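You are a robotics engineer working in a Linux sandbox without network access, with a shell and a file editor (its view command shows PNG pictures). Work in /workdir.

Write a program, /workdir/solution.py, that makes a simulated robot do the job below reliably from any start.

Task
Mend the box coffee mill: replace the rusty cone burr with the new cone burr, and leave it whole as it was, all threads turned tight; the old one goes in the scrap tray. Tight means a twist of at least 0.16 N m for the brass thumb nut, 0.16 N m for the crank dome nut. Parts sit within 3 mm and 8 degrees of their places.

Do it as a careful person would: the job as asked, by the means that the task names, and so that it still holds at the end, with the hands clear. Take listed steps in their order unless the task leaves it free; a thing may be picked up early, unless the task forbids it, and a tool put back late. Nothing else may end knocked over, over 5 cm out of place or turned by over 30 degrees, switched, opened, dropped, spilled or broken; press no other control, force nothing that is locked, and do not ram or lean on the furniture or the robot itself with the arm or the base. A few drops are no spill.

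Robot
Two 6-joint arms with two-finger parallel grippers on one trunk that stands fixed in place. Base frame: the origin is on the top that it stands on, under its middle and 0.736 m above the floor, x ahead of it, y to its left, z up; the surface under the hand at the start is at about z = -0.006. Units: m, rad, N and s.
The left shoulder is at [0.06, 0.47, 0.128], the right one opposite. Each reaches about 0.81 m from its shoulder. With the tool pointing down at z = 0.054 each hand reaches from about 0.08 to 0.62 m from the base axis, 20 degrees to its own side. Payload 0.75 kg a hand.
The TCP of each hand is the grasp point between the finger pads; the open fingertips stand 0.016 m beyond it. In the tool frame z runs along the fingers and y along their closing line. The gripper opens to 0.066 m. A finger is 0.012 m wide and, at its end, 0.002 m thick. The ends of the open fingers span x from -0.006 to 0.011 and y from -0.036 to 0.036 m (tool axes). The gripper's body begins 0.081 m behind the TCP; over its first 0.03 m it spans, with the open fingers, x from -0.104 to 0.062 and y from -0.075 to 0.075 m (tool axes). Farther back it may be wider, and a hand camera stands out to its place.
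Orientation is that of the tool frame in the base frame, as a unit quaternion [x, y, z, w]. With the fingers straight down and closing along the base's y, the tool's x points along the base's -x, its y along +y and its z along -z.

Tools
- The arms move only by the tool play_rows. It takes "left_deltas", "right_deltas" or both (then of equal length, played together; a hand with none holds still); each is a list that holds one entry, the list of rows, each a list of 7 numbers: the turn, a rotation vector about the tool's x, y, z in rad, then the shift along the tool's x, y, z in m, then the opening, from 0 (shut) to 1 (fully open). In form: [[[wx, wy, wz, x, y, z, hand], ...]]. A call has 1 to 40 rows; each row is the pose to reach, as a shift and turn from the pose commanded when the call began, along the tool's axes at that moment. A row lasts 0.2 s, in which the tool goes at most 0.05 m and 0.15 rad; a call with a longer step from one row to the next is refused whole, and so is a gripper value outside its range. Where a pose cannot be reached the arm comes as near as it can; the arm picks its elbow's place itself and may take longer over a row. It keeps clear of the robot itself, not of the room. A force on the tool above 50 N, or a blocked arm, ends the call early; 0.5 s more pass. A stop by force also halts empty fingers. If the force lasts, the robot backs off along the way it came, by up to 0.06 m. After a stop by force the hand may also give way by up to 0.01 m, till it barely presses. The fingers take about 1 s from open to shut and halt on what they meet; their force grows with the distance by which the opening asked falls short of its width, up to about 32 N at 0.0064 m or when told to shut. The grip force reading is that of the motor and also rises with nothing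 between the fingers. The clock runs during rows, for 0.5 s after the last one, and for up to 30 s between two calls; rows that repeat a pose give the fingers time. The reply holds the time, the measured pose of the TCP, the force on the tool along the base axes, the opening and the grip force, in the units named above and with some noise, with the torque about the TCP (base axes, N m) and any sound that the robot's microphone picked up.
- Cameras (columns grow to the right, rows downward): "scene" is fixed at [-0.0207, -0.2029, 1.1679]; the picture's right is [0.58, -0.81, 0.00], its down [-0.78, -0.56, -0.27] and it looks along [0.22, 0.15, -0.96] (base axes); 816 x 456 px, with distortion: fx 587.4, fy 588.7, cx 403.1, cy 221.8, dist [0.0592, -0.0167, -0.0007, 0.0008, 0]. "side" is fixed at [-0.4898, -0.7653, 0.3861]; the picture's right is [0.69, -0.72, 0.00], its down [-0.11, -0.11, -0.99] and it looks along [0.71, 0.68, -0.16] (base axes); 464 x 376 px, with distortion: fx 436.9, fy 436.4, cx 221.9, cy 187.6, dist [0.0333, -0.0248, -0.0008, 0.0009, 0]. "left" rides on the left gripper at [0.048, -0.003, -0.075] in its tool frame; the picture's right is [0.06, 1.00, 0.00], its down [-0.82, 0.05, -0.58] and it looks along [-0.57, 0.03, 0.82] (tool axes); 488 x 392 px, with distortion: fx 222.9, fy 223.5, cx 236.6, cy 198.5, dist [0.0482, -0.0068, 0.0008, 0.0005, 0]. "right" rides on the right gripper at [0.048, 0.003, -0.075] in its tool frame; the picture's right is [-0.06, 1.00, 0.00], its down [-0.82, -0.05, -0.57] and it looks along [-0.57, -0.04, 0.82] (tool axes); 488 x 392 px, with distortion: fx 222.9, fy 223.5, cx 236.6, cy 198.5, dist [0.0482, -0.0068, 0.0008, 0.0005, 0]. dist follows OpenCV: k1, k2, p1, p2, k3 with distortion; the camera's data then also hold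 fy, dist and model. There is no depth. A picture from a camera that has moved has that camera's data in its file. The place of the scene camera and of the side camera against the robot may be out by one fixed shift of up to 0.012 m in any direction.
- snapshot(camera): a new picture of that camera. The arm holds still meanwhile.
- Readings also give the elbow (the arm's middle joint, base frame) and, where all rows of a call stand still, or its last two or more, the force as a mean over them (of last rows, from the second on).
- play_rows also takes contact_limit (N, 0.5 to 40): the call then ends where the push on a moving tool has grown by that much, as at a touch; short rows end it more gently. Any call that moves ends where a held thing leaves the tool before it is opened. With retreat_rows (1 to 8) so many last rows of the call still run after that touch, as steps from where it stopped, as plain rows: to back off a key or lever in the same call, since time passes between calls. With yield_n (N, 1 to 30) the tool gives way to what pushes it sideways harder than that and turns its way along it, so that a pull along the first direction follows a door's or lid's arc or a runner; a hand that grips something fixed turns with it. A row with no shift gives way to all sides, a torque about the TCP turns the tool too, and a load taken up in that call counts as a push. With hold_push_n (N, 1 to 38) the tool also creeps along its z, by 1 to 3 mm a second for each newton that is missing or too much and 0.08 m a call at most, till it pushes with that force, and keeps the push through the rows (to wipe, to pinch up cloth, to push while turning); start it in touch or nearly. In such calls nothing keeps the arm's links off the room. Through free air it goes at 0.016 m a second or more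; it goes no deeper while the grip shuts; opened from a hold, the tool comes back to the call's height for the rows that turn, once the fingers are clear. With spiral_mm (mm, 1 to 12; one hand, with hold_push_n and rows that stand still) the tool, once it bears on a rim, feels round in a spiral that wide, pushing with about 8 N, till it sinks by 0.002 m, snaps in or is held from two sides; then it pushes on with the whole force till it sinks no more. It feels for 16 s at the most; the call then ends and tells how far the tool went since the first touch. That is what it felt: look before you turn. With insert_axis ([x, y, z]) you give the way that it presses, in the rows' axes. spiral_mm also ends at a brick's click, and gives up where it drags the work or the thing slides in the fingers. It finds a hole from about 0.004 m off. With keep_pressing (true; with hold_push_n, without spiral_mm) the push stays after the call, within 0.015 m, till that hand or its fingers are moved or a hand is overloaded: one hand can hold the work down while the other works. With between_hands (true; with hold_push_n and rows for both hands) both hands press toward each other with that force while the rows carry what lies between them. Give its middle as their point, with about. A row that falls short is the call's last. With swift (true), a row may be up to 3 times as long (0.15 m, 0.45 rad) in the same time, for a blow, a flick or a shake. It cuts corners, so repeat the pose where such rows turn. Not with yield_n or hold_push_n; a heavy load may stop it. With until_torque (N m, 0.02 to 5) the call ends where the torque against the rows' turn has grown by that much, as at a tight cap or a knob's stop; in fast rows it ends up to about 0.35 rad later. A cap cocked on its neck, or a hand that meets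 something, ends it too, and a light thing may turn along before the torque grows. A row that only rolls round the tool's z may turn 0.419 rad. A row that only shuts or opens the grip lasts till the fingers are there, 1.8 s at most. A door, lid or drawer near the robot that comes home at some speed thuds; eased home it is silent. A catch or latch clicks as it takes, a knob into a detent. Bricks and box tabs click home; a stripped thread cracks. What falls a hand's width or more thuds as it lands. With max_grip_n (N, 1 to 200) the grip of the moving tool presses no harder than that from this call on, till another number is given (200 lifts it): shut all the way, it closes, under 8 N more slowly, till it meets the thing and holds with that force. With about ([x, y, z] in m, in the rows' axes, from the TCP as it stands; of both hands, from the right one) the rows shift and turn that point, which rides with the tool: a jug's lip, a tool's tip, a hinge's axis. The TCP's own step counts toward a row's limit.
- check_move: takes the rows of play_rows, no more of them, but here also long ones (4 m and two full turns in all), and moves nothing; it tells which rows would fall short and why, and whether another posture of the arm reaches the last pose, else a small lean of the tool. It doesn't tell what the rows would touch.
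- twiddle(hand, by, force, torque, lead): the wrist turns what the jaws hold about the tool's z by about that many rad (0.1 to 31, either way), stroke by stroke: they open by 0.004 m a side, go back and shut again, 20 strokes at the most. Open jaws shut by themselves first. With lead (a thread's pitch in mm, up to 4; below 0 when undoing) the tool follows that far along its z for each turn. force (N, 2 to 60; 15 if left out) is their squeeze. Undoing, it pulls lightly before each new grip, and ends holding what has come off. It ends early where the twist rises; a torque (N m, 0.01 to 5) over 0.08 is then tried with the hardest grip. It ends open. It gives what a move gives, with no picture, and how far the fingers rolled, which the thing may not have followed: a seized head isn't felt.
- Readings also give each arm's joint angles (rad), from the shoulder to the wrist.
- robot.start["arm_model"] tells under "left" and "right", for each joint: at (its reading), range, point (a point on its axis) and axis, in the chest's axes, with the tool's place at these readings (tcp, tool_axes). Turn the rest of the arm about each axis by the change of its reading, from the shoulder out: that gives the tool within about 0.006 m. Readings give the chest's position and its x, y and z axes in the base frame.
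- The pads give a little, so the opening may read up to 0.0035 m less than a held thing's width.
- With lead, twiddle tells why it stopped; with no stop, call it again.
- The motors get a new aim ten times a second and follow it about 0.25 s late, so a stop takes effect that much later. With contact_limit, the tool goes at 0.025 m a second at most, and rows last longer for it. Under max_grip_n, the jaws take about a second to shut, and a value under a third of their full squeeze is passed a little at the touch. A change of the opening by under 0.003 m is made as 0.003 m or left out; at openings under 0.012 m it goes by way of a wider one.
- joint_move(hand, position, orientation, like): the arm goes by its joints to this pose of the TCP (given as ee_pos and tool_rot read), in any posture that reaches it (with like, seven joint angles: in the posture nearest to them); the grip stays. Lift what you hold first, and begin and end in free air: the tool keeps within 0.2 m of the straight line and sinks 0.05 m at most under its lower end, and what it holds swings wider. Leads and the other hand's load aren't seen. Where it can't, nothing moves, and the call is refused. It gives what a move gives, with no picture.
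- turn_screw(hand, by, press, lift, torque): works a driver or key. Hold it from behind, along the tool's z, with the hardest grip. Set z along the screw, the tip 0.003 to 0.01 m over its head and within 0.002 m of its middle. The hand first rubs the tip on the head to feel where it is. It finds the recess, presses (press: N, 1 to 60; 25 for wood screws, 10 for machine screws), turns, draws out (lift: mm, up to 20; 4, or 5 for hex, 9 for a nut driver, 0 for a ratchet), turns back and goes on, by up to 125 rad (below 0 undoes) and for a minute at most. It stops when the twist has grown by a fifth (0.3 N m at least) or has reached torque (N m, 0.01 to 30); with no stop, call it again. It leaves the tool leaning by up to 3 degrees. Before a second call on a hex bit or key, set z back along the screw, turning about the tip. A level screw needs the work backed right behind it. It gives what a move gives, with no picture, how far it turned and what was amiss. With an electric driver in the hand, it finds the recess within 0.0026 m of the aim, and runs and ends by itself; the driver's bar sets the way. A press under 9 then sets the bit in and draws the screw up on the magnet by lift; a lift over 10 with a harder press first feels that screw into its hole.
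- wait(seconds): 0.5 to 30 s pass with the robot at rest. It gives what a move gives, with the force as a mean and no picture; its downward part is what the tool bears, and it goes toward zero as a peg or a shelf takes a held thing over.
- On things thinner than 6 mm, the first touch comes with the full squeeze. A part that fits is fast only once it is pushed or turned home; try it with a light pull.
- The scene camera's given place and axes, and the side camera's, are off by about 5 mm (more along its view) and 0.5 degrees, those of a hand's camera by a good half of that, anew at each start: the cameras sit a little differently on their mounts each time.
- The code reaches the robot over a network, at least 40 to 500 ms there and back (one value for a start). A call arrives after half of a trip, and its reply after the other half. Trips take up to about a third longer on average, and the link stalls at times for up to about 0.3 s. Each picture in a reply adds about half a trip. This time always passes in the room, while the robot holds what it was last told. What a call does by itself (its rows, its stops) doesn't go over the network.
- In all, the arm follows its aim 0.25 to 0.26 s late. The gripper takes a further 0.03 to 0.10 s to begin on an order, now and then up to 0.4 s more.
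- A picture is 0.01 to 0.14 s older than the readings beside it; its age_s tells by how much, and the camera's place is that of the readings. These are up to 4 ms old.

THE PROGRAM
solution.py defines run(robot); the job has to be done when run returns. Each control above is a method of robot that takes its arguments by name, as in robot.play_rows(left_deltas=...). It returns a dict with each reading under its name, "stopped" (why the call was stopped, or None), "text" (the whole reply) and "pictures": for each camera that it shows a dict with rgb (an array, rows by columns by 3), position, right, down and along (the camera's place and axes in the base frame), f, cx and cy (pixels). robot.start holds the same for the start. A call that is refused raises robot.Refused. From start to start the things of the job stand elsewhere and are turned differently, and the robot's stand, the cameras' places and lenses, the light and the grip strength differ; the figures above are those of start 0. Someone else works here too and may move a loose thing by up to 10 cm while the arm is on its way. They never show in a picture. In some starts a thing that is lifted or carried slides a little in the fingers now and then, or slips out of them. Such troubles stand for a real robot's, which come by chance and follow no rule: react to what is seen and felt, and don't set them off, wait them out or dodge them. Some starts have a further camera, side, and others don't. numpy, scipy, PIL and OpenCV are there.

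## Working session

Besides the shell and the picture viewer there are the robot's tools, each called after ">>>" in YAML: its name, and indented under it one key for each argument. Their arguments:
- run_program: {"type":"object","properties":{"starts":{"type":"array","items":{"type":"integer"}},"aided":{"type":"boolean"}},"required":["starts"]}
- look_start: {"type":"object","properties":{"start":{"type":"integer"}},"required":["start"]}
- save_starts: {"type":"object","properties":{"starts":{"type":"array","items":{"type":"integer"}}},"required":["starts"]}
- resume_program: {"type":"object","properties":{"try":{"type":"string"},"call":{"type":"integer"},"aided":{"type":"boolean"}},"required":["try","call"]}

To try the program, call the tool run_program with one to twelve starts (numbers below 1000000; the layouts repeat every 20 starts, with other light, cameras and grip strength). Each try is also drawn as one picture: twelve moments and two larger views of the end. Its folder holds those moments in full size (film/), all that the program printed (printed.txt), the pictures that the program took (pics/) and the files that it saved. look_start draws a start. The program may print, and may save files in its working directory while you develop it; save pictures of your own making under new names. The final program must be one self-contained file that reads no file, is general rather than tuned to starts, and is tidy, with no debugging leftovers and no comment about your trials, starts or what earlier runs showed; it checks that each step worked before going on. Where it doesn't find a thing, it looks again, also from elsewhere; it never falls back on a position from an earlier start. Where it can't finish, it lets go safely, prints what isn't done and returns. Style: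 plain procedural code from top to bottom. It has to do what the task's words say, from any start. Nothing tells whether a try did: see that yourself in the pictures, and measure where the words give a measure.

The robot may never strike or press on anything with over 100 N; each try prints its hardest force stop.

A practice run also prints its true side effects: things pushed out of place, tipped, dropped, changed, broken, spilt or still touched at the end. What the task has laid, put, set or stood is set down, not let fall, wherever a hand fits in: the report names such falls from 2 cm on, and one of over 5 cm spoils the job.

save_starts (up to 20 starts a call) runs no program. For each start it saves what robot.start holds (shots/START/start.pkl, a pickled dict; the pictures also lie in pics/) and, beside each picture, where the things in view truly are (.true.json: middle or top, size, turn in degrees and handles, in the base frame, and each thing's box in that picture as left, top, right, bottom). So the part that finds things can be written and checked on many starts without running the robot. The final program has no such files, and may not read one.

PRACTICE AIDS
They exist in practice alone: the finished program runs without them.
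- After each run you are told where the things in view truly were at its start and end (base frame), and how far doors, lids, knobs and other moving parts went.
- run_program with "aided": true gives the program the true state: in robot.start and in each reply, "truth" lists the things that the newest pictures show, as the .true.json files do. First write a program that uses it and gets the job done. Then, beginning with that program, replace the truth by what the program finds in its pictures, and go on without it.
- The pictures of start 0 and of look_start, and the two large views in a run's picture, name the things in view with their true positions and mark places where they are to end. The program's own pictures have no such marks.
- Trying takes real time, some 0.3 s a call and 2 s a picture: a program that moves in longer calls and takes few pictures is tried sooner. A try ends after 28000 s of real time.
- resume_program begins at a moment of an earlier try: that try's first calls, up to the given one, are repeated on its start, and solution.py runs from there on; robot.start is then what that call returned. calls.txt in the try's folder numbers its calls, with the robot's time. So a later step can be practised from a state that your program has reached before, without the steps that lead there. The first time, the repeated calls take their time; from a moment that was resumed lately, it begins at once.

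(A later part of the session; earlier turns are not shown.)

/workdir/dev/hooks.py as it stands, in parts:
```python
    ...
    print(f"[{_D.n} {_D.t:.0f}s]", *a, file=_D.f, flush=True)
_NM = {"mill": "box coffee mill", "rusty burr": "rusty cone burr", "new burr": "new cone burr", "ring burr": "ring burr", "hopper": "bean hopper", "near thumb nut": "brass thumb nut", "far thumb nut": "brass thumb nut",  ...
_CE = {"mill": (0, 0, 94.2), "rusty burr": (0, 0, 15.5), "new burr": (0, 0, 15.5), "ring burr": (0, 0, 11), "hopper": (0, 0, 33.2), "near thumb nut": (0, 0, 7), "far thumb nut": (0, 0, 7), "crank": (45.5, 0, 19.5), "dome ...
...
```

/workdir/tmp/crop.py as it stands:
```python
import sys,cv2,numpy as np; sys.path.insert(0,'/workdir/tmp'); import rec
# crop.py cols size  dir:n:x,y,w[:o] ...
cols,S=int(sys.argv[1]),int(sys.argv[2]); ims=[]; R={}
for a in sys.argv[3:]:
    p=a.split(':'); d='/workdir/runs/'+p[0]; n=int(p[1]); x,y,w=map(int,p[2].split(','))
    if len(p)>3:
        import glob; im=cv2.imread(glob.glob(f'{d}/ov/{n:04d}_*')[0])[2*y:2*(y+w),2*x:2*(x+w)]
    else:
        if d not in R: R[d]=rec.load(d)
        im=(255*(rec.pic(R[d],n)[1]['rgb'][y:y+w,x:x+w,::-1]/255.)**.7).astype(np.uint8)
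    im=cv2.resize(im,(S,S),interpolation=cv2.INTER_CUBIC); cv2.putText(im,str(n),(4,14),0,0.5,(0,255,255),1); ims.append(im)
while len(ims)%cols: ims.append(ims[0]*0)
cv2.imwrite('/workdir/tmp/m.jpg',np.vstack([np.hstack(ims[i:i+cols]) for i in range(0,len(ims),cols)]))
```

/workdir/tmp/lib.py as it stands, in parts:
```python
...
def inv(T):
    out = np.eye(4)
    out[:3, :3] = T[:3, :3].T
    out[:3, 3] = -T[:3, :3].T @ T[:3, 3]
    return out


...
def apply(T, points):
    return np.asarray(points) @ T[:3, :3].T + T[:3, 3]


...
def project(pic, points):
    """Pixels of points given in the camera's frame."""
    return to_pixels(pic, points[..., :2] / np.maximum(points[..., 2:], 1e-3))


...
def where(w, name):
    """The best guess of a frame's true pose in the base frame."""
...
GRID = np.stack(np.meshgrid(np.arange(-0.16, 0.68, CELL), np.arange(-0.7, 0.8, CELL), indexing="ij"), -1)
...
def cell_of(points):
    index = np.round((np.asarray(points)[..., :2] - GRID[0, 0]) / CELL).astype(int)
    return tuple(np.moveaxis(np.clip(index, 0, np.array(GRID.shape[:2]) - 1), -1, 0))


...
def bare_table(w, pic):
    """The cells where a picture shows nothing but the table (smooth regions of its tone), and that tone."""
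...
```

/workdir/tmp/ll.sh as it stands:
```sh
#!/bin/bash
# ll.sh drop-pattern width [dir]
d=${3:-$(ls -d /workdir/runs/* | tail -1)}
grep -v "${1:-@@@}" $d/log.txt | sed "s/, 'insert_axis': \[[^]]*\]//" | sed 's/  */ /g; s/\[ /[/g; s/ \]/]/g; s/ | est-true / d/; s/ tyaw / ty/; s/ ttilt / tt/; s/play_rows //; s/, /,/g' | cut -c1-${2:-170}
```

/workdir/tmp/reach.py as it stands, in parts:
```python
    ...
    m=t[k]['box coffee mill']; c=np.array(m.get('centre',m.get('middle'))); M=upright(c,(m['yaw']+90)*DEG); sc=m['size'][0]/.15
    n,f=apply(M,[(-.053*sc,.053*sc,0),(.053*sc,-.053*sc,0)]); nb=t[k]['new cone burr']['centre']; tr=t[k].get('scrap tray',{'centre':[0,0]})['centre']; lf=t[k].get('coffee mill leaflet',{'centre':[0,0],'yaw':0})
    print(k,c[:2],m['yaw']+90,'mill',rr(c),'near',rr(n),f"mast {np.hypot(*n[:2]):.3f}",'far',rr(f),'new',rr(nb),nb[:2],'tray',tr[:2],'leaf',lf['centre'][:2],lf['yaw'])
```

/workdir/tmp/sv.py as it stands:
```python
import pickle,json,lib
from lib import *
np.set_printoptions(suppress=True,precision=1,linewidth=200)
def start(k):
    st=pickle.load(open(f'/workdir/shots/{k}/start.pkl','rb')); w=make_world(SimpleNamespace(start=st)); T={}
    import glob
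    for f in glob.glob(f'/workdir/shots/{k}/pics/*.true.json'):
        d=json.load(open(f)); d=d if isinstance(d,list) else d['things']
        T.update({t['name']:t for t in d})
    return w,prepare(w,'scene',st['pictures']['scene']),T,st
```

```bash
cd /workdir && tmp/ll.sh @@@ 230 runs/028_start2 | sed -n '524,545p;708,735p'
```

```text
[386 860s] . r 1 [-0.3 -0. 0.1 0.6 0.5 -4.9] p [298.1 -190.4 27.3] F [-1.5,-3.1,-1.9] Tz -0.01 w 0.0396 q6 -2.089 
[387 861s] . r 1 [0.8 0.3 0.3 0.4 -2.2 0.7] p [299.5 -187.7 27.5] F [2.2,2.9,0.0] Tz -0.09 w 0.0396 q6 -2.084 
[387 861s] >> take_hold right new burr
[388 862s] . r 2 [0. 0. 0. 0. 0. 0.] p [299.5 -187.7 27.6] F [1.6,2.0,0.3] Tz 0.04 w 0.0201 q6 -2.084 
[389 862s] see r new burr OK 0.55 chi 0.8 [304. -188.4 -16.3] yaw 0.1 lean [0. -0.4] d[0.1 -0.5 -7.3] ty172.0 tt0
[389 862s] >> slide_on right new burr
[390 865s] . r 32 [-15.5 -1.7 85.4 -56.6 -155.4 -225.8] p [295.2 -187.6 153.5] F [1.4,-0.2,0.2] Tz -0.01 w 0.0 q6 -2.164 !{'stopped': 'stopped in row 5 (right hand): the held thing left the tool; the commanded pose is now the meas
[390 865s] TROUBLE the new burr has slipped out of the fingers ['attempt','fit_part','slide_on','travel','play','send']
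[390 865s] >> recover new burr
[390 865s] >> clear_hands
[391 866s] . r 2 [0. 0. 0. 0. 0. 0.] p [295.2 -187.6 153.5] F [1.5,1.2,0.6] Tz 0.01 w 0.0141 q6 -2.164 
[392 875s] . r 40 [-13. -0.7 174. -31.9 243.8 -182.7] p [237.1 -434.1 325.6] F [4.5,1.9,3.9] Tz -0.02 w 0.0141 q6 0.08 
[393 877s] . r 4 [-0.1 0.1 4.3 4.3 -3.1 -1.5] p [233.4 -437.9 326.8] F [4.2,1.4,3.4] Tz -0.04 w 0.0141 q6 0.143 
[394 877s] >> find_again mill
[395 883s] . r 22 [-1.3 1.5 -60.1 23.3 387.2 69.7] p [202. -51.1 263.1] F [-3.1,-10.3,-4.6] Tz -0.06 w 0.0657 q6 0.171 
[396 883s] see r mill OK 0.61 chi 0.3 [216.7 -32.6 -15.2] yaw -1.7 lean [0. 0.] s 0.967 d[3.7 1.4 -6.2] ty-91.0 tt0
[396 883s] >> find_again new burr
[397 886s] . r 10 [0.8 0.6 20.7 16.1 0.9 131.7] p [188.2 -57.5 136.4] F [1.1,0.3,4.1] Tz 0.01 w 0.0657 q6 0.546 
[398 886s] see r new burr NO 0.00 chi 0.0 rel -118.3d [-8.1 -12.5 -92.5] tilt 0.0 d[-99.4 105.9 -6.] ty156.0 tt0
[398 886s] >> find new burr
[399 892s] . r 25 [-0.5 -1.6 39.2 216. -313.1 -197.9] p [236.7 -440.1 326.2] F [5.6,1.0,5.4] Tz -0.03 w 0.0657 q6 0.117 
[400 892s] sighting new burr 0.53 [310.6 -153.3 -15.] yaw 0.0 lean [0. 0.]
[510 1048s] . l 28 [-18.9 16.9 -88.4 354.4 16.4 -336.] p [238.5 435.4 321.4] F [5.5,-1.6,4.6] Tz 0.09 w 0.066 q6 0.136 
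[511 1048s] plan hopper mill left cost 17.2 other inf heading -4 lean 24 (array([0. ,0.3,1.8,0.3,0.7,-0.2]),np.float64(0.0))
[512 1054s] . l 20 [12.3 -19.8 0.4 -289.2 -19.8 194.9] p [526.1 399.9 134.5] F [0.9,0.0,3.4] Tz -0.07 w 0.0195 q6 -0.138 
[513 1054s] see l hopper OK 0.50 chi 0.8 [532.6 372.9 -15.7] yaw 90.3 lean [0. 0.] d[1.6 7.9 -5.6] ty90.0 tt0
[514 1055s] . l 2 [-0.6 -0.6 -0.5 10.6 14.9 36.4] p [530.2 403.5 95.2] F [1.7,-0.3,4.0] Tz -0.1 w 0.0195 q6 -0.171 
[515 1055s] see l hopper NO 0.05 chi 1.0 [532.6 372.9 -15.7] yaw 90.3 lean [0. 0.] d[-27.4 3.9 1.4] ty89.0 tt63
[515 1055s] TROUBLE the hopper is not where it was expected ['attempt','fit_part','pick_up','reach_for','look']
[515 1055s] >> recover hopper
[515 1055s] >> clear_hands
[516 1061s] . l 21 [-12. 20.3 0.2 193.7 -45.1 -319.7] p [235.7 431.9 323.3] F [4.6,-1.0,4.6] Tz -0.04 w 0.0195 q6 0.161 
[517 1061s] >> find_again mill
[518 1067s] . r 22 [-0.7 2.4 -59.6 24.1 387.5 76.6] p [202.6 -50.7 263.4] F [-3.6,-10.6,-5.6] Tz 0.04 w 0.066 q6 0.176 
[519 1067s] see r mill OK 0.68 chi 0.2 [217.4 -29.2 -14.9] yaw -1.9 lean [0. 0.] s 0.967 d[3.4 0.8 -5.8] ty-92.0 tt0
[519 1067s] >> find_again hopper
[520 1073s] . r 22 [0.7 -1.4 59.4 324.9 -213.3 -70.9] p [233.2 -437.4 325.3] F [4.6,0.8,3.8] Tz -0.07 w 0.066 q6 0.138 
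[521 1077s] . l 18 [0. -0. 19.5 -275.9 -50.6 148.] p [511.6 370.7 179.9] F [4.1,-0.6,2.6] Tz -0.04 w 0.066 q6 -0.159 
[522 1077s] see l hopper NO 0.09 chi 1.3 [532.6 372.9 -14.6] yaw 90.3 lean [0. 0.] d[-26.4 3.9 3.5] ty89.0 tt60
[522 1077s] >> find hopper
[523 1082s] . l 18 [0.1 0.2 -19.8 276.8 -43.4 -148.] p [236. 434. 322.] F [4.7,-1.0,5.1] Tz 0.0 w 0.066 q6 0.154 
[524 1082s] sighting hopper 0.11 [537.2 351.9 -14.7] yaw 59.7 lean [0. 0.]
[525 1087s] . r 14 [-1. 0.3 -59.9 22.7 142.6 10.5] p [204.4 -297.8 315.6] F [-2.6,-3.5,-4.6] Tz -0.04 w 0.066 q6 -0.211 
[526 1087s] sighting hopper 0.14 [550.3 344.5 -14.6] yaw 95.5 lean [0. 0.]
[527 1092s] . r 14 [1.5 -0.1 60.4 112.1 -91.2 -14.6] p [234.6 -438.6 325.5] F [5.1,0.8,4.6] Tz -0.02 w 0.066 q6 0.14 
[528 1096s] . l 19 [0.1 -1.4 20.1 -293.8 -83.3 137.7] p [530.2 341.7 183.6] F [11.1,-1.6,4.6] Tz 0.01 w 0.066 q6 -0.113 
[529 1096s] see l hopper NO 0.11 chi 0.5 [544.7 377. -14.6] yaw 64.7 lean [0. 0.] d[-14.3 8. 3.5] ty89.0 tt60
[529 1096s] sighting hopper 0.01 [402.9 -364.3 -14.7] yaw 144.1 lean [0. 0.]
[530 1102s] . l 19 [-0.2 1. -20.2 301.7 -25.5 -148.1] p [234.9 431.5 325.] F [4.9,0.1,5.1] Tz -0.01 w 0.066 q6 0.171 
[531 1107s] . r 20 [-2. 1.6 -80.4 137.1 240.6 9.7] p [91.3 -201.1 319.5] F [-0.7,-6.3,-6.6] Tz -0.08 w 0.066 q6 0.019 
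```

```bash
cd /workdir && tmp/ll.sh @@@ 200 runs/028_start3 | sed -n '591,595p;630,657p'; tmp/ll.sh "  \. \|see . mill OK" 200 runs/028_start5 | sed -n '/slide_on . *hopper\|slide_on .*hopper/,/let_go/p' | head -70
```

```text
[424 932s] >> fit_part hopper
[425 939s] . l 32 [0.6 3.8 -129.6 347.7 -198.7 -147.9] p [244.7 444.6 319.2] F [4.5,-1.6,4.7] Tz -0.05 w 0.066 q6 0.131 
[426 939s] plan hopper mill left cost 10.9 other inf heading 2 lean 16 (array([0.1,0.7,1.1,0.2,1.5,0.]),np.float64(0.0))
[427 945s] . l 20 [12.1 8.5 0. -309.9 -48.2 173.6] p [537.9 399.1 237.4] F [14.0,-0.1,9.8] Tz -0.06 w 0.02 q6 0.133 !{'stopped': 'stopped in row 18 (left hand): the force on the tool passed its limit 
[427 945s] TROUBLE stopped in row 18 (left hand): the force on the tool passed its limit at 70 N (the readings are from after the stop); the commanded pose is now the measured one ['attempt','fit_part
[453 998s] see l mill OK 0.49 chi 1.2 [169.6 58.5 -3.8] yaw -8.2 lean [0. 0.] s 1.012 d[-0.4 -0.5 1.6] ty-98.0 tt0
[453 998s] see l hopper OK 0.56 chi 0.6 rel -0.1d [-0.3 0.3 47.9] tilt 0.2 d[-0.6 -1.1 1.8] ty-54.0 tt0
[453 998s] >> work_down left hopper 0.037439089003174754 -1.3803967506637253e-17
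[454 1000s] . l 3 [0.5 0.1 -0.1 -0.3 -2. -3.3] {'hold_push_n': 3} p [151.4 85.5 202.5] F [-0.1,-5.6,0.9] Tz 0.01 w 0.004 q6 2.056 
[455 1000s] see l mill OK 0.51 chi 0.9 [169.3 58.3 -3.8] yaw -8.1 lean [0. 0.] s 1.012 d[-0.7 -0.7 1.5] ty-98.0 tt0
[455 1000s] see l hopper OK 0.57 chi 0.4 rel -0.2d [-0.2 -0.9 45.6] tilt 0.5 d[-0.9 -1.3 2.5] ty-54.0 tt1
[456 1002s] . l 3 [-0.4 -0.3 -0.2 -0.3 0.2 0.7] {'hold_push_n': 3} p [152.6 86.1 199.9] F [0.1,-3.5,1.5] Tz 0.05 w 0.004 q6 2.066 
[457 1002s] see l mill OK 0.50 chi 0.6 [169. 58.2 -3.8] yaw -8.1 lean [0. 0.] s 1.012 d[-1. -0.8 1.5] ty-98.0 tt0
[457 1002s] see l hopper OK 0.56 chi 0.3 rel 0.4d [1.6 0.1 43.1] tilt 0.5 d[-1.4 -1.4 3.] ty-53.0 tt1
[458 1004s] . l 3 [0.1 0.7 -0.4 2.2 -0.7 -1.7] {'hold_push_n': 3} p [152.2 85.3 197.6] F [-0.2,-2.2,1.9] Tz 0.03 w 0.004 q6 2.068 
[459 1004s] see l mill OK 0.52 chi 0.4 [168.9 58.1 -3.8] yaw -8.1 lean [0. 0.] s 1.012 d[-1.1 -0.9 1.5] ty-98.0 tt0
[459 1004s] see l hopper OK 0.57 chi 1.9 rel 0.3d [1. -0.8 40.5] tilt 0.6 d[-1. -1.3 2.4] ty-53.0 tt1
[460 1006s] . l 3 [0.1 0.1 1.1 -0.3 -0.3 -3.2] {'hold_push_n': 3} p [151. 85.6 195.9] F [-0.5,-1.9,4.4] Tz 0.08 w 0.004 q6 2.058 
[461 1006s] see l mill OK 0.49 chi 0.9 [168.7 58. -3.7] yaw -8.1 lean [0. 0.] s 1.012 d[-1.3 -1. 1.6] ty-98.0 tt0
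[461 1006s] see l hopper OK 0.57 chi 2.9 rel -0.0d [-0.2 -0.9 38.8] tilt 0.9 d[-1.4 -1.4 1.8] ty-54.0 tt1
[462 1008s] . l 3 [1. 0.3 -0.3 -0.5 -3.1 -7.3] {'hold_push_n': 3} p [151.1 85.9 195.6] F [-1.3,-2.3,4.6] Tz 0.07 w 0.004 q6 2.058 
[463 1008s] see l mill OK 0.50 chi 0.8 [168.8 57.8 -3.7] yaw -8.1 lean [0. 0.] s 1.012 d[-1.2 -1.2 1.6] ty-98.0 tt0
[463 1008s] see l hopper OK 0.58 chi 1.1 rel -0.0d [0.1 -1.1 39.] tilt 1.3 d[-1.1 -1.6 3.] ty-54.0 tt1
[464 1011s] . l 3 [-0.1 -0.6 -1. 2.9 -5.3 -5.9] {'hold_push_n': 3} p [151.9 83.5 199.9] F [-1.4,8.5,-1.0] Tz 0.0 w 0.004 q6 2.073 
[465 1011s] see l mill OK 0.52 chi 0.6 [168.6 57.8 -3.7] yaw -8.0 lean [0. 0.] s 1.012 d[-1.4 -1.2 1.6] ty-98.0 tt0
[465 1011s] see l hopper OK 0.55 chi 4.9 rel 0.4d [1.4 -2.3 42.9] tilt 0.5 d[-1.1 -1.3 2.9] ty-53.0 tt0
[466 1013s] . l 3 [-0. 0.4 1.4 -1.9 2.5 -5.6] {'hold_push_n': 3} p [151.5 83.7 198.9] F [0.1,-4.7,3.7] Tz 0.03 w 0.004 q6 2.058 
[467 1013s] see l mill OK 0.52 chi 0.6 [168.5 57.5 -3.7] yaw -8.0 lean [0. 0.] s 1.012 d[-1.5 -1.5 1.7] ty-98.0 tt0
[467 1013s] see l hopper OK 0.57 chi 2.8 rel -0.3d [0.5 -2. 41.9] tilt 0.3 d[-1. -1.3 2.9] ty-54.0 tt0
[468 1015s] . l 3 [0.3 0.1 -0.6 -0. -1.5 -4.3] {'hold_push_n': 3} p [151.6 83.8 198.9] F [-0.7,-4.6,4.1] Tz 0.0 w 0.004 q6 2.058 
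[469 1015s] see l mill OK 0.52 chi 0.4 [168.6 57.4 -3.7] yaw -8.0 lean [0. 0.] s 1.012 d[-1.4 -1.6 1.7] ty-98.0 tt0
[469 1015s] see l hopper OK 0.58 chi 1.3 rel -0.1d [0.5 -1.8 41.7] tilt 0.2 d[-0.8 -1.3 2.7] ty-54.0 tt0
[469 1015s] TROUBLE the hopper does not go on ['attempt','fit_part','slide_on','work_down']
[459 812s] >> slide_on left hopper
[461 820s] see l hopper OK 0.43 chi 3.1 rel -0.3d [-1.4 0.9 115.7] tilt 0.5 d[6.8 -0.2 -0.3] ty-31.0 tt0
[463 822s] see l hopper OK 0.45 chi 1.6 rel -0.2d [-1.9 0. 95.8] tilt 0.3 d[6.5 -0.3 -0.1] ty-31.0 tt0
[465 824s] see l hopper OK 0.46 chi 1.0 rel 0.1d [0.2 0.4 64.] tilt 0.1 d[6.5 0.1 0.] ty-30.0 tt0
[467 826s] see l hopper OK 0.47 chi 0.6 rel 0.1d [0.3 0.1 41.6] tilt 0.3 d[5.8 -0.4 -0.4] ty-30.0 tt0
[467 826s] >> work_down left hopper 0.035338154538629554 -6.379672435017423e-17
[469 827s] see l hopper OK 0.48 chi 0.6 rel -0.0d [0.2 -0.3 40.9] tilt 0.4 d[5.7 0.5 -0.1] ty-30.0 tt0
[471 829s] see l hopper OK 0.47 chi 0.4 rel -0.1d [0.4 -1.1 39.8] tilt 0.7 d[6.2 0.5 -0.2] ty-31.0 tt1
[473 831s] see l hopper OK 0.47 chi 2.6 rel -0.0d [0.4 -1.6 38.3] tilt 0.9 d[6.2 0.4 0.3] ty-31.0 tt1
[475 832s] see l hopper OK 0.47 chi 3.1 rel 0.0d [0.2 -2.1 38.6] tilt 0.8 d[5.9 -0.3 -0.4] ty-30.0 tt1
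[477 834s] see l hopper OK 0.44 chi 5.4 rel 0.1d [0.3 -2.5 38.5] tilt 0.4 d[5.9 -1.1 -0.5] ty-30.0 tt0
[479 835s] see l hopper OK 0.45 chi 3.5 rel 1.7d [3. -4.2 41.5] tilt 1.0 d[5.4 -0.1 -0.5] ty-29.0 tt1
[481 837s] see l hopper OK 0.47 chi 2.9 rel -0.4d [1.1 -4.4 41.3] tilt 0.7 d[5.7 -0.6 -0.7] ty-31.0 tt1
[483 838s] see l hopper OK 0.47 chi 0.9 rel -0.3d [1.1 -1.3 39.3] tilt 0.2 d[5.6 0.3 -0.7] ty-31.0 tt0
[483 838s] TROUBLE the hopper does not go on ['attempt','fit_part','slide_on','work_down']
[483 838s] >> recover hopper
[483 838s] >> clear_hands
[483 838s] >> lift_off left hopper
[485 840s] guess l mill OK 0.46 chi 0.1 [192.5 21.7 -1.6] yaw 14.4 lean [0. -0.1] s 0.955 d[5.5 0.7 -0.7] ty-76.0 tt0
[485 840s] see l hopper OK 0.47 chi 0.9 rel -0.3d [0.8 0.2 44.4] tilt 0.2 d[6.2 -0.2 -0.6] ty-31.0 tt0
[487 842s] guess l mill OK 0.51 chi 0.2 [192.4 21.2 -1.1] yaw 14.4 lean [0. 0.1] s 0.955 d[5.4 0.3 -0.2] ty-76.0 tt0
[487 842s] see l hopper OK 0.46 chi 0.7 rel -0.4d [0.6 -0.4 55.4] tilt 0.3 d[5.9 0.2 -0.6] ty-31.0 tt1
[489 843s] guess l mill OK 0.50 chi 0.2 [192.7 21.6 -1.9] yaw 14.3 lean [0.1 0.2] s 0.955 d[5.9 0.8 -1.] ty-76.0 tt0
[489 843s] see l hopper OK 0.46 chi 0.7 rel -0.6d [-0.8 -0.9 74.] tilt 0.1 d[6.1 0.8 -0.] ty-31.0 tt0
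[491 845s] guess l mill OK 0.51 chi 0.1 [193.1 21.8 -1.7] yaw 14.4 lean [0.1 0.2] s 0.955 d[6.4 1. -0.7] ty-76.0 tt0
[491 845s] see l hopper OK 0.45 chi 0.8 rel -0.2d [-1.2 1. 101.4] tilt 0.2 d[6.3 0.1 -0.6] ty-31.0 tt0
[491 845s] >> set_down left hopper table
[493 853s] see l hopper OK 0.56 chi 2.7 [175.7 240.5 90.] yaw 89.7 lean [0.5 0.2] d[6. 0.6 -0.3] ty90.0 tt1
[496 858s] >> let_go left hopper table
[520 893s] >> slide_on left hopper
[522 900s] see l hopper OK 0.43 chi 2.1 rel 0.5d [0.6 1.3 115.5] tilt 0.7 d[6.8 -0.3 -0.3] ty-30.0 tt1
[524 902s] see l hopper OK 0.44 chi 1.2 rel -0.1d [-0.6 -0.7 94.2] tilt 0.2 d[6.9 -0.1 0.4] ty-31.0 tt0
[526 904s] see l hopper OK 0.45 chi 0.7 rel -0.3d [-0.3 1.4 62.5] tilt 0.2 d[6.8 -0.2 -0.6] ty-31.0 tt0
[528 906s] see l hopper OK 0.45 chi 0.5 rel 0.0d [0.3 -0.1 44.9] tilt 0.4 d[6.1 -0.4 -0.1] ty-31.0 tt1
[528 906s] >> work_down left hopper 0.03530165493251339 2.1797099957193205e-17
[530 907s] see l hopper OK 0.47 chi 0.3 rel -0.0d [0.4 -0.7 42.9] tilt 0.5 d[6.4 0.5 -0.2] ty-31.0 tt1
[532 909s] see l hopper OK 0.46 chi 0.3 rel -0.0d [0.5 -1. 40.6] tilt 0.6 d[6.4 0.3 -0.4] ty-31.0 tt1
[534 910s] see l hopper OK 0.44 chi 2.6 rel 0.4d [0.1 -1.6 38.7] tilt 0.7 d[6.1 1.1 -0.3] ty-30.0 tt1
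[536 912s] see l hopper OK 0.46 chi 1.2 rel -0.2d [0. -1.8 38.2] tilt 0.5 d[5.9 0.7 -0.8] ty-31.0 tt1
[538 914s] see l hopper OK 0.46 chi 1.1 rel 0.0d [-0.1 -1.5 33.7] tilt 0.5 d[6.1 0.2 -0.3] ty-31.0 tt1
[540 915s] see l hopper OK 0.48 chi 1.4 rel 0.1d [-0. -1.4 19.6] tilt 0.3 d[5.8 0.9 -0.4] ty-31.0 tt0
[542 917s] see l hopper OK 0.49 chi 1.3 rel -0.2d [0. 0.2 3.4] tilt 0.1 d[5.7 0. -0.6] ty-31.0 tt1
[542 917s] >> work_down left hopper 0.0018000000000000002 2.1797099957193205e-17
[544 918s] see l hopper OK 0.48 chi 0.8 rel -0.1d [0.5 -0.9 2.2] tilt 0.5 d[6. 0. 0.1] ty-31.0 tt1
[546 920s] see l hopper OK 0.50 chi 0.5 rel 0.0d [0.6 -0.7 1.8] tilt 0.6 d[6. 0. -0.2] ty-31.0 tt1
[548 921s] see l hopper OK 0.46 chi 2.1 rel -0.1d [0.1 -1.3 0.5] tilt 0.6 d[5.4 0.2 -0.5] ty-31.0 tt1
[548 921s] >> let_go left hopper mill
```

```bash
cd /workdir && python3 - <<'E'
import cv2,numpy as np,glob,pickle,sys
sys.path.insert(0,'tmp')
a=cv2.imread('runs/028_start3/ov/0426_s.jpg'); b=cv2.imread('runs/028_start2/ov/0511_s.jpg')
c=cv2.imread('runs/028_start2/ov/0513_l.jpg'); d=cv2.imread('runs/028_start2/ov/0515_l.jpg')
top=np.hstack([cv2.resize(x,(700,391)) for x in (a,b)])
s=[cv2.imread(f) for k in (3,2) for f in glob.glob(f'shots/{k}/pics/*side.png')]
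row=[cv2.resize(x,(350,281)) for x in s+[c,d]]
while len(row)<4: row.append(row[0]*0)
cv2.imwrite('tmp/m.jpg',np.vstack([top,np.hstack(row)]))
E
```

```text
(no output)
```

View /workdir/tmp/m.jpg

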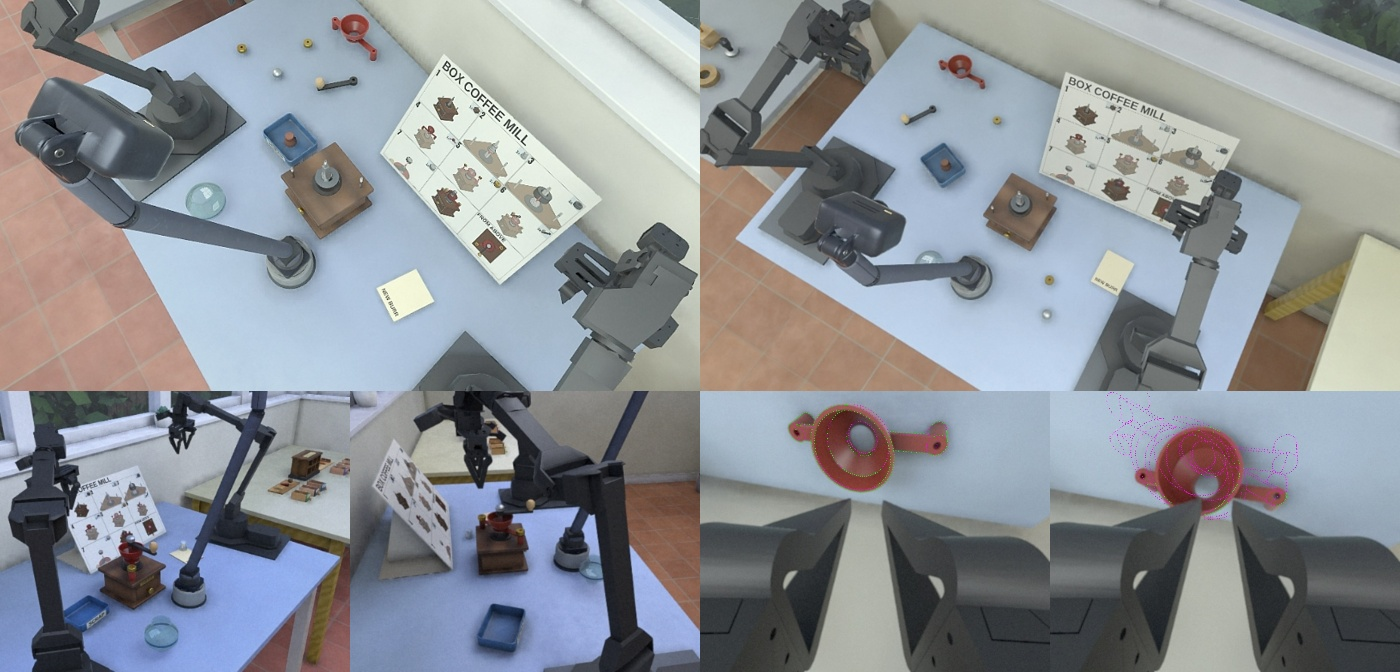

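```bash
cd /workdir/tmp && cat > hull.py <<'E'
from sv import *
ims=[]
for k in range(20):
    w,pic,T,st=start(k)
    bare=bare_table(w,pic)[0]
    hull=cv2.convexHull(np.argwhere(bare)[:,::-1].astype(np.int32))
    P=apply(inv(where(w,pic['camera'])),np.dstack([GRID,np.zeros(GRID.shape[:2])])); im=cv2.remap(pic['rgb'],project(pic,P).astype(np.float32),None,1)
    im[bare]=(255,255,200); cv2.polylines(im,[hull],True,(255,0,0),3)
    for x in (0,.2,.4,.6): im[cell_of(np.array([x,0]))[0]+np.arange(2),::6]=0
    im=cv2.resize(im[::-1,::-1,::-1],None,fx=.45,fy=.45,interpolation=cv2.INTER_AREA); cv2.putText(im,str(k),(4,14),0,.5,(0,0,255),1); ims.append(im)
    print(k,[(n,t['centre'],t['size']) for n,t in T.items() if n in('succulent',)], [n for n in T if n not in ('new cone burr', 'ring burr', 'bean hopper', 'mill crank', 'brass thumb nut', 'crank dome nut', 'rusty cone burr', 'scrap', 'box coffee mill', 'box mill drawer', 'water flask', 'scrap tray', 'burr card', 'coffee mill leaflet')])
cv2.imwrite('m.jpg',np.vstack([np.hstack(ims[i:i+4]) for i in range(0,20,4)]))
E
export OMP_NUM_THREADS=1; python3 hull.py | cut -c1-150
```

```text
0 [] []
1 [] []
2 [] []
3 [('succulent', [0.549, -0.738, 0.386], [0.082, 0.082, 0.1])] ['succulent']
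4 [] []
5 [] []
6 [] []
7 [] []
8 [] []
9 [] []
10 [] []
11 [] []
12 [] []
13 [] []
14 [] []
15 [] []
16 [] []
17 [] []
18 [] []
19 [] []
```

View /workdir/tmp/m.jpg

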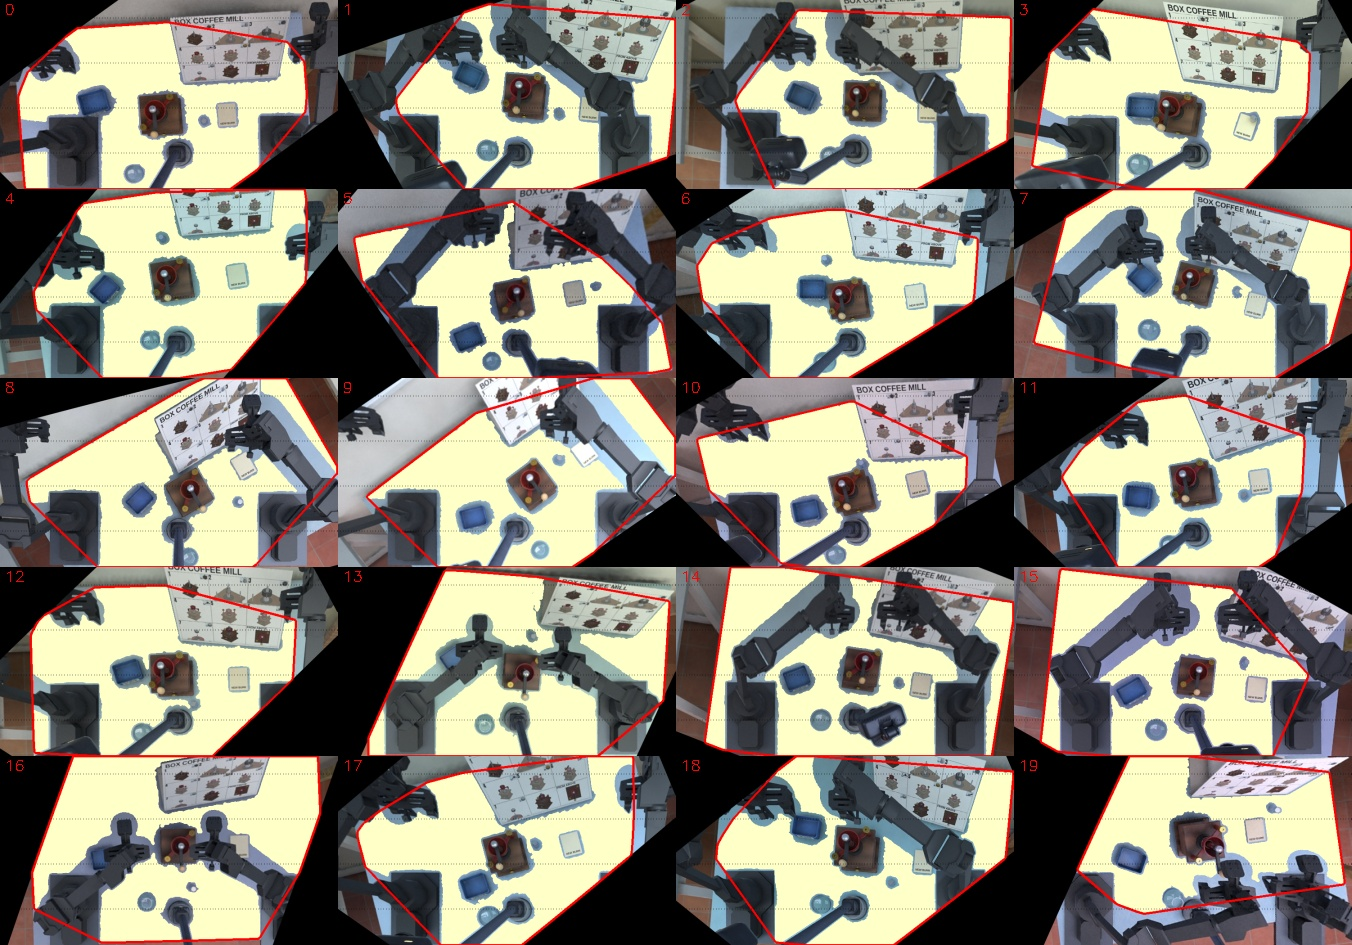

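```bash
cd /workdir && tmp/ll.sh "  \. \|see . mill OK" 200 runs/028_start1 | sed -n '/fit_part new burr/,/fit_part ring/p' | grep -v "guess\|lift_off\|find_again" | sed 's/see . new burr OK//; s/ chi [0-9.]*//' | cut -c1-110 | awk 'NR<=42 || /plan|TROUBLE/'; grep -h "see . mill OK" runs/028_start1/log.txt | awk -F'[][ ]' '$2>362 && $2<372' | cut -c1-170;  tmp/ll.sh @@@ 200 runs/028_start1 | sed -n '/work_down right new burr\|work_down left new burr/,+12p' | head -13 | grep " \. "
```

```text
[377 971s] >> fit_part new burr
[380 983s] plan new burr mill right cost 17.7 other 31.0 heading 90 lean 10 (array([1.1,-0. ,2.3,0.1,0.7,-0.5]
[382 992s]  0.49 [177.7 -177.8 -4.1] yaw 0.0 lean [0. 0.] d[2.7 1.2 -1.9] ty-164.0 tt0
[384 994s]  0.55 [177.7 -178.1 -3.8] yaw 0.0 lean [0. 0.] d[2.7 0.9 -1.6] ty-164.0 tt0
[387 998s]  0.50 [177.4 -177.8 -3.8] yaw 0.0 lean [0. 0.] d[2.4 1.2 -1.6] ty-164.0 tt0
[387 998s] >> take_hold right new burr
[389 1000s]  0.56 [177.6 -177.9 -4.] yaw 0.0 lean [0.6 0.5] d[1.7 1.2 -1.8] ty-164.0 tt0
[389 1000s] >> slide_on right new burr
[391 1006s]  0.52 rel 2.9d [-1.9 -0.5 118.3] tilt 0.7 d[1.9 2.4 -1.9] ty-166.0 tt0
[393 1008s]  0.57 rel 3.1d [0.9 1.5 99.8] tilt 0.2 d[1.5 2.1 -2.4] ty-166.0 tt1
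[395 1010s]  0.53 rel 3.1d [0.1 -0.2 99.4] tilt 0.3 d[2. 1.4 -2.9] ty-166.0 tt0
[397 1012s]  0.54 rel 3.0d [1.2 -1.1 87.] tilt 0.2 d[2.1 1.7 -2.3] ty-166.0 tt1
[399 1014s]  0.57 rel 3.0d [-0.3 0.3 86.6] tilt 0.3 d[1.5 2. -2.6] ty-166.0 tt1
[401 1017s]  0.55 rel 3.0d [1.1 -0.1 77.3] tilt 0.1 d[1.7 1.7 -2.9] ty-167.0 tt1
[403 1019s]  0.57 rel 3.0d [0.8 -1.2 77.2] tilt 0.1 d[1.6 2. -3.] ty-167.0 tt1
[405 1021s]  0.55 rel 2.9d [-0.6 1.8 77.5] tilt 0.7 d[1.4 1.8 -2.7] ty-167.0 tt1
[407 1023s]  0.59 rel 2.9d [-0.1 -0.5 77.1] tilt 0.3 d[1.8 2.4 -3.1] ty-167.0 tt0
[407 1023s] >> work_down right new burr 0.06708789731250035 0.05235987755982885
[409 1025s]  0.58 rel 2.9d [1.3 0.7 77.2] tilt 0.2 d[1.1 1.5 -3.] ty-167.0 tt1
[411 1028s]  0.56 rel -8.6d [-0.4 -0.2 70.3] tilt 0.2 d[1. 1.8 -2.9] ty-178.0 tt1
[413 1031s]  0.53 rel -18.5d [-0.5 -0.1 65.6] tilt 0.3 d[1.7 2.3 -2.6] ty171.0 tt1
[415 1034s]  0.48 rel -18.9d [-0.2 0.5 40.3] tilt 1.0 d[1. 1.8 -3.] ty170.0 tt0
[417 1037s]  JUMP(0.32) 0.44 [4.8 -2.1 -0. 1.1 4.2 -0.8] rel -17.7d [2.8 3.6 4.8] tilt 5.7 d[2.3 3.5 -3.6] ty1
[419 1040s]  JUMP(0.32) 0.42 [3.2 0.4 0. -0.5 2.1 -1.4] rel -17.6d [1.4 3.7 2.8] tilt 3.4 d[1.6 4.1 -5.6] ty17
[421 1042s]  JUMP(0.28) 0.40 [6.1 1.3 0. -0.8 1.2 1.6] rel -18.7d [0.5 3.4 4.5] tilt 6.6 d[0.6 2.7 -4.] ty169.
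[423 1044s]  0.43 rel -18.5d [-0.3 0.5 3.9] tilt 0.5 d[-0.1 1.5 -4.5] ty169.0 tt0
[423 1044s] >> work_down right new burr 0.0018000000000000002 -0.3234754233397069
[425 1046s]  0.42 rel -18.1d [-0.2 0.5 3.9] tilt 0.3 d[0.9 1.8 -4.5] ty169.0 tt0
[427 1048s]  0.39 rel -18.2d [-0.1 0.4 4.] tilt 0.3 d[0.7 1.8 -4.5] ty169.0 tt0
[429 1050s]  0.39 rel -18.4d [-0.1 0.5 4.] tilt 0.1 d[0.5 1.6 -4.4] ty169.0 tt0
[429 1050s] TROUBLE the new burr does not go on ['attempt','fit_part','slide_on','work_down']
[429 1050s] >> recover new burr
[429 1050s] >> clear_hands
[431 1053s]  0.41 rel -18.4d [-0.1 0.3 7.1] tilt 0.6 d[0.4 2. -4.3] ty168.0 tt1
[433 1055s]  0.42 rel -18.1d [-0. 0.3 14.8] tilt 0.5 d[0.4 1.5 -4.7] ty168.0 tt1
[435 1058s]  0.42 rel -18.2d [0.2 0.4 25.7] tilt 0.2 d[0.6 2.1 -4.8] ty168.0 tt0
[437 1061s]  JUMP(0.46) 0.57 [3.4 1.4 -0. 0.1 1.2 1.1] rel -18.1d [0.8 1.5 45.3] tilt 3.6 d[1.3 1.6 -3.3] ty16
[439 1064s]  0.54 rel -18.4d [-0.3 -0.5 79.2] tilt 0.3 d[0.6 1.7 -3.2] ty167.0 tt4
[441 1067s]  0.58 rel -18.7d [-0.7 -0.7 108.6] tilt 0.0 d[1.5 1.6 -2.9] ty167.0 tt3
[441 1067s] >> set_down right new burr table
[443 1074s]  JUMP(0.46) 0.62 [-1.8 -1. 0. 0.2 -0.6 -3.8] [98.7 -235. 83.6] yaw 60.6 lean [-2.4 -0.6] d[3. -0.2
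[446 1081s] >> let_go right new burr table
[457 1110s] plan new burr mill right cost 17.8 other 23.8 heading 135 lean 0 (array([1.4,-0.1,2.4,-0. ,0.8,-0.
[537 1229s] TROUBLE the new burr does not go on ['attempt','fit_part','slide_on','work_down']
[565 1284s] plan new burr mill right cost 21.6 other 29.3 heading 45 lean 0 (array([0.9,0.2,2.1,0. ,0.9,0.1]),
[644 1401s] TROUBLE the new burr does not go on ['attempt','fit_part','slide_on','work_down']
[664 1450s] plan new burr mill left cost 23.3 other 24.5 heading -60 lean 20 (array([1.4,1.1,0.5,-0.1,1.2,0.4]
[702 1511s] TROUBLE the new burr does not go on ['attempt','fit_part','slide_on','work_down']
[729 1572s] plan new burr mill left cost 17.4 other inf heading 45 lean 20 (array([0. ,-0.1,2.5,-0.5,0.6,1.2])
[364 947s] see l mill OK  0.67 chi 0.4  [241.5 -35.2  -5.5] yaw -3.2 lean [0. 0.] s 1.048 | est-true [ 2.5  1.8 -2.8] tyaw -93.0 ttilt 0
[366 950s] see l mill OK  0.65 chi 0.5  [241.5 -35.2  -5.5] yaw -3.2 lean [0. 0.] s 1.048 | est-true [ 2.5  1.8 -2.7] tyaw -93.0 ttilt 0
[368 953s] see l mill OK  0.65 chi 0.4  [241.6 -35.3  -5.5] yaw -3.2 lean [0. 0.] s 1.048 | est-true [ 2.6  1.7 -2.7] tyaw -93.0 ttilt 0
[408 1025s] . r 1 [0.4 -0.4 -0.1 -1.3 0.4 -0.] {'hold_push_n': 3} p [240.7 -44.8 218.7] F [4.7,8.7,3.6] Tz 0.02 w 0.022 q6 -0.401 
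[410 1028s] . r 6 [2.1 -0.1 11.8 0.4 2.3 -3.2] {'hold_push_n': 3} p [238.7 -45.6 211.5] F [4.9,9.1,3.1] Tz 0.03 w 0.022 q6 -0.18 
[412 1031s] . r 6 [2.1 1.1 12.3 -2.2 -0.8 5.2] {'hold_push_n': 3} p [238. -45. 206.2] F [-0.4,-2.8,4.2] Tz 0.39 w 0.022 q6 0.023 
[414 1034s] . r 6 [-0.4 -0.9 0.4 1.7 -2.6 25.] p [238. -43. 181.1] F [-0.4,-2.8,4.7] Tz 0.05 w 0.022 q6 0.054 
```

```bash
cd /workdir && cat > tmp/lr.sh <<'E'
#!/bin/bash
# lr.sh run from to [drop] [width]
/workdir/tmp/ll.sh "${4:-@@@}" 400 /workdir/runs/$1 | awk -F'[][ ]' -v a=$2 -v b=$3 '$2>=a && $2<=b' | sed "s/^\[\([0-9]*\) [0-9]*s\]/\1/; s/see . //; s/ OK//; s/ lean \[-*0. -*0.\]//; s/'hold_push_n'/hp/; s/ q6 .[0-9.]*//; s/{'stopped': 'stopped in/{/; s/ (\(left\|right\) hand)//" | cut -c1-${5:-150}
E
chmod +x tmp/lr.sh; tmp/lr.sh 028_start1 413 429; tmp/lr.sh 028_start1 470 537 "  \. \|see . mill OK" | cut -d' ' -f1,4,7- | tail -34 | awk 'NR%2==1'
```

```text
413 mill 0.52 chi 1.1 [240.2 -34.6 -5.1] yaw -3.6 s 1.048 d[1.2 2.4 -2.4] ty-94.0 tt0
413 new burr 0.53 chi 0.3 rel -18.5d [-0.5 -0.1 65.6] tilt 0.3 d[1.7 2.3 -2.6] ty171.0 tt1
414 . r 6 [-0.4 -0.9 0.4 1.7 -2.6 25.] p [238. -43. 181.1] F [-0.4,-2.8,4.7] Tz 0.05 w 0.022 
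415 mill 0.46 chi 2.4 [239.2 -33.4 -5.1] yaw -4.6 s 1.048 d[1.2 1.6 -2.4] ty-95.0 tt0
415 new burr 0.48 chi 0.6 rel -18.9d [-0.2 0.5 40.3] tilt 1.0 d[1. 1.8 -3.] ty170.0 tt0
416 . r 7 [0.7 0.7 -0.4 5.8 -1.8 33.8] p [238.2 -41.1 146.4] F [-0.3,-2.1,4.2] Tz 0.08 w 0.022 
417 mill 0.53 chi 1.9 [238.6 -32. -5.2] yaw -5.3 s 1.048 d[0.6 1. -2.5] ty-96.0 tt0
417 new burr JUMP(0.32) 0.44 chi 1.7 [4.8 -2.1 -0. 1.1 4.2 -0.8] rel -17.7d [2.8 3.6 4.8] tilt 5.7 d[2.3 3.5 -3.6] ty171.0 tt1
418 . r 1 [-2.2 4.9 1.1 -2.3 -0.2 -4.7] p [238.7 -39.8 146.8] F [-4.0,-8.0,-3.4] Tz 0.14 w 0.022 
419 mill 0.54 chi 0.5 [238.5 -31.8 -5.2] yaw -5.4 s 1.048 d[0.5 1.2 -2.5] ty-96.0 tt0
419 new burr JUMP(0.32) 0.42 chi 1.0 [3.2 0.4 0. -0.5 2.1 -1.4] rel -17.6d [1.4 3.7 2.8] tilt 3.4 d[1.6 4.1 -5.6] ty171.0 tt1
420 . r 1 [0.8 3.4 0.9 1.7 1. -0.4] p [238.4 -40.6 147.2] F [-3.1,-7.3,-4.2] Tz 0.13 w 0.022 
421 mill 0.54 chi 1.3 [238.5 -32.8 -5.2] yaw -5.9 s 1.048 d[0.5 1.2 -2.5] ty-96.0 tt0
421 new burr JUMP(0.28) 0.40 chi 1.2 [6.1 1.3 0. -0.8 1.2 1.6] rel -18.7d [0.5 3.4 4.5] tilt 6.6 d[0.6 2.7 -4.] ty169.0 tt0
422 . r 1 [1.6 6.5 -0.3 -1.1 0.5 0.8] p [238.7 -39.5 147.7] F [-4.5,-8.4,-3.1] Tz 0.07 w 0.022 
423 mill 0.54 chi 1.2 [238.1 -33. -5.3] yaw -5.8 s 1.048 d[0.1 1. -2.5] ty-96.0 tt0
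423 new burr 0.43 chi 0.9 rel -18.5d [-0.3 0.5 3.9] tilt 0.5 d[-0.1 1.5 -4.5] ty169.0 tt0
423 >> work_down right new burr 0.0018000000000000002 -0.3234754233397069
424 . r 1 [0.4 -1. 0.1 2.9 -0.3 -6.1] {hp: 3} p [238.5 -40. 147.6] F [5.2,13.5,5.7] Tz 0.15 w 0.022 
425 mill 0.55 chi 0.9 [238. -33.7 -5.3] yaw -6.1 s 1.048 d[1. 1.3 -2.6] ty-97.0 tt0
425 new burr 0.42 chi 0.4 rel -18.1d [-0.2 0.5 3.9] tilt 0.3 d[0.9 1.8 -4.5] ty169.0 tt0
426 . r 1 [0.1 -1.5 0.5 -0.5 -0.2 -8.8] {hp: 3} p [238.4 -40. 147.5] F [5.2,11.7,-0.2] Tz 0.2 w 0.022 
427 mill 0.54 chi 0.5 [237.8 -33.7 -5.3] yaw -6.1 s 1.048 d[0.8 1.3 -2.6] ty-97.0 tt0
427 new burr 0.39 chi 0.7 rel -18.2d [-0.1 0.4 4.] tilt 0.3 d[0.7 1.8 -4.5] ty169.0 tt0
428 . r 1 [0. 0.1 0.4 1.1 -0.3 3.] {hp: 3} p [238.3 -40.2 147.2] F [7.0,12.9,1.6] Tz 0.17 w 0.022 
429 mill 0.55 chi 0.5 [237.6 -33.9 -5.3] yaw -6.1 s 1.048 d[0.6 1.1 -2.6] ty-97.0 tt0
429 new burr 0.39 chi 0.8 rel -18.4d [-0.1 0.5 4.] tilt 0.1 d[0.5 1.6 -4.4] ty169.0 tt0
429 TROUBLE the new burr does not go on ['attempt','fit_part','slide_on','work_down']
429 >> recover new burr
429 >> clear_hands
429 >> lift_off right new burr
481 right 0.067083847039849 0.31415926535897887
485 0.61 rel 6.2d [0.3 0.1 73.1] tilt 0.4 d[1. 2.5 -3.4] ty-170.0 tt1
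489 0.56 rel -17.3d [1.2 0.7 72.7] tilt 1.0 d[1.4 1.2 -2.8] ty166.0 tt1
493 0.54 rel -41.8d [1.7 1.6 73.5] tilt 1.3 d[0.7 1.6 -3.1] ty141.0 tt1
497 0.53 rel -66.2d [1.1 1. 73.2] tilt 1.3 d[1.2 1.6 -3.3] ty117.0 tt1
501 0.56 rel -71.9d [0.4 2.9 77.6] tilt 1.6 d[1. 2. -3.8] ty111.0 tt2
505 0.54 rel -51.5d [0. 2.6 73.3] tilt 0.9 d[1.2 1.8 -3.1] ty131.0 tt1
509 0.49 rel -31.5d [-1.2 3.1 73.5] tilt 1.0 d[1.4 2.4 -3.] ty151.0 tt1
513 0.57 rel -12.0d [2.6 3. 73.6] tilt 1.3 d[1.4 2.2 -2.9] ty171.0 tt1
517 0.63 rel 8.2d [1.2 2.7 73.2] tilt 1.2 d[0.9 2. -3.3] ty-169.0 tt1
521 0.62 rel 12.9d [1.1 2.4 73.1] tilt 0.9 d[1.1 2.2 -3.3] ty-164.0 tt1
525 0.58 rel -7.0d [-0.1 -0.1 70.2] tilt 0.1 d[0.9 1.6 -3.3] ty176.0 tt0
529 0.44 rel -14.2d [0.3 0.6 38.4] tilt 0.9 d[1. 0.8 -3.2] ty167.0 tt1
531 right 0.0018000000000000002 -0.2711830314587351
535 0.37 rel -15.6d [0.2 -0.1 9.4] tilt 0.2 d[0.6 1. -3.2] ty165.0 tt0
537 new not go on ['attempt','fit_part','slide_on','work_down']
537
```

```bash
cd /workdir && python3 tmp/crop.py 4 340 028_start1:413:150,90,180:o 028_start1:415:150,90,180:o 028_start1:417:150,90,180:o 028_start1:429:150,90,180:o 028_start1:413:150,90,180 028_start1:415:150,90,180 028_start1:417:150,90,180 028_start1:429:150,90,180
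```

```text
(no output)
```

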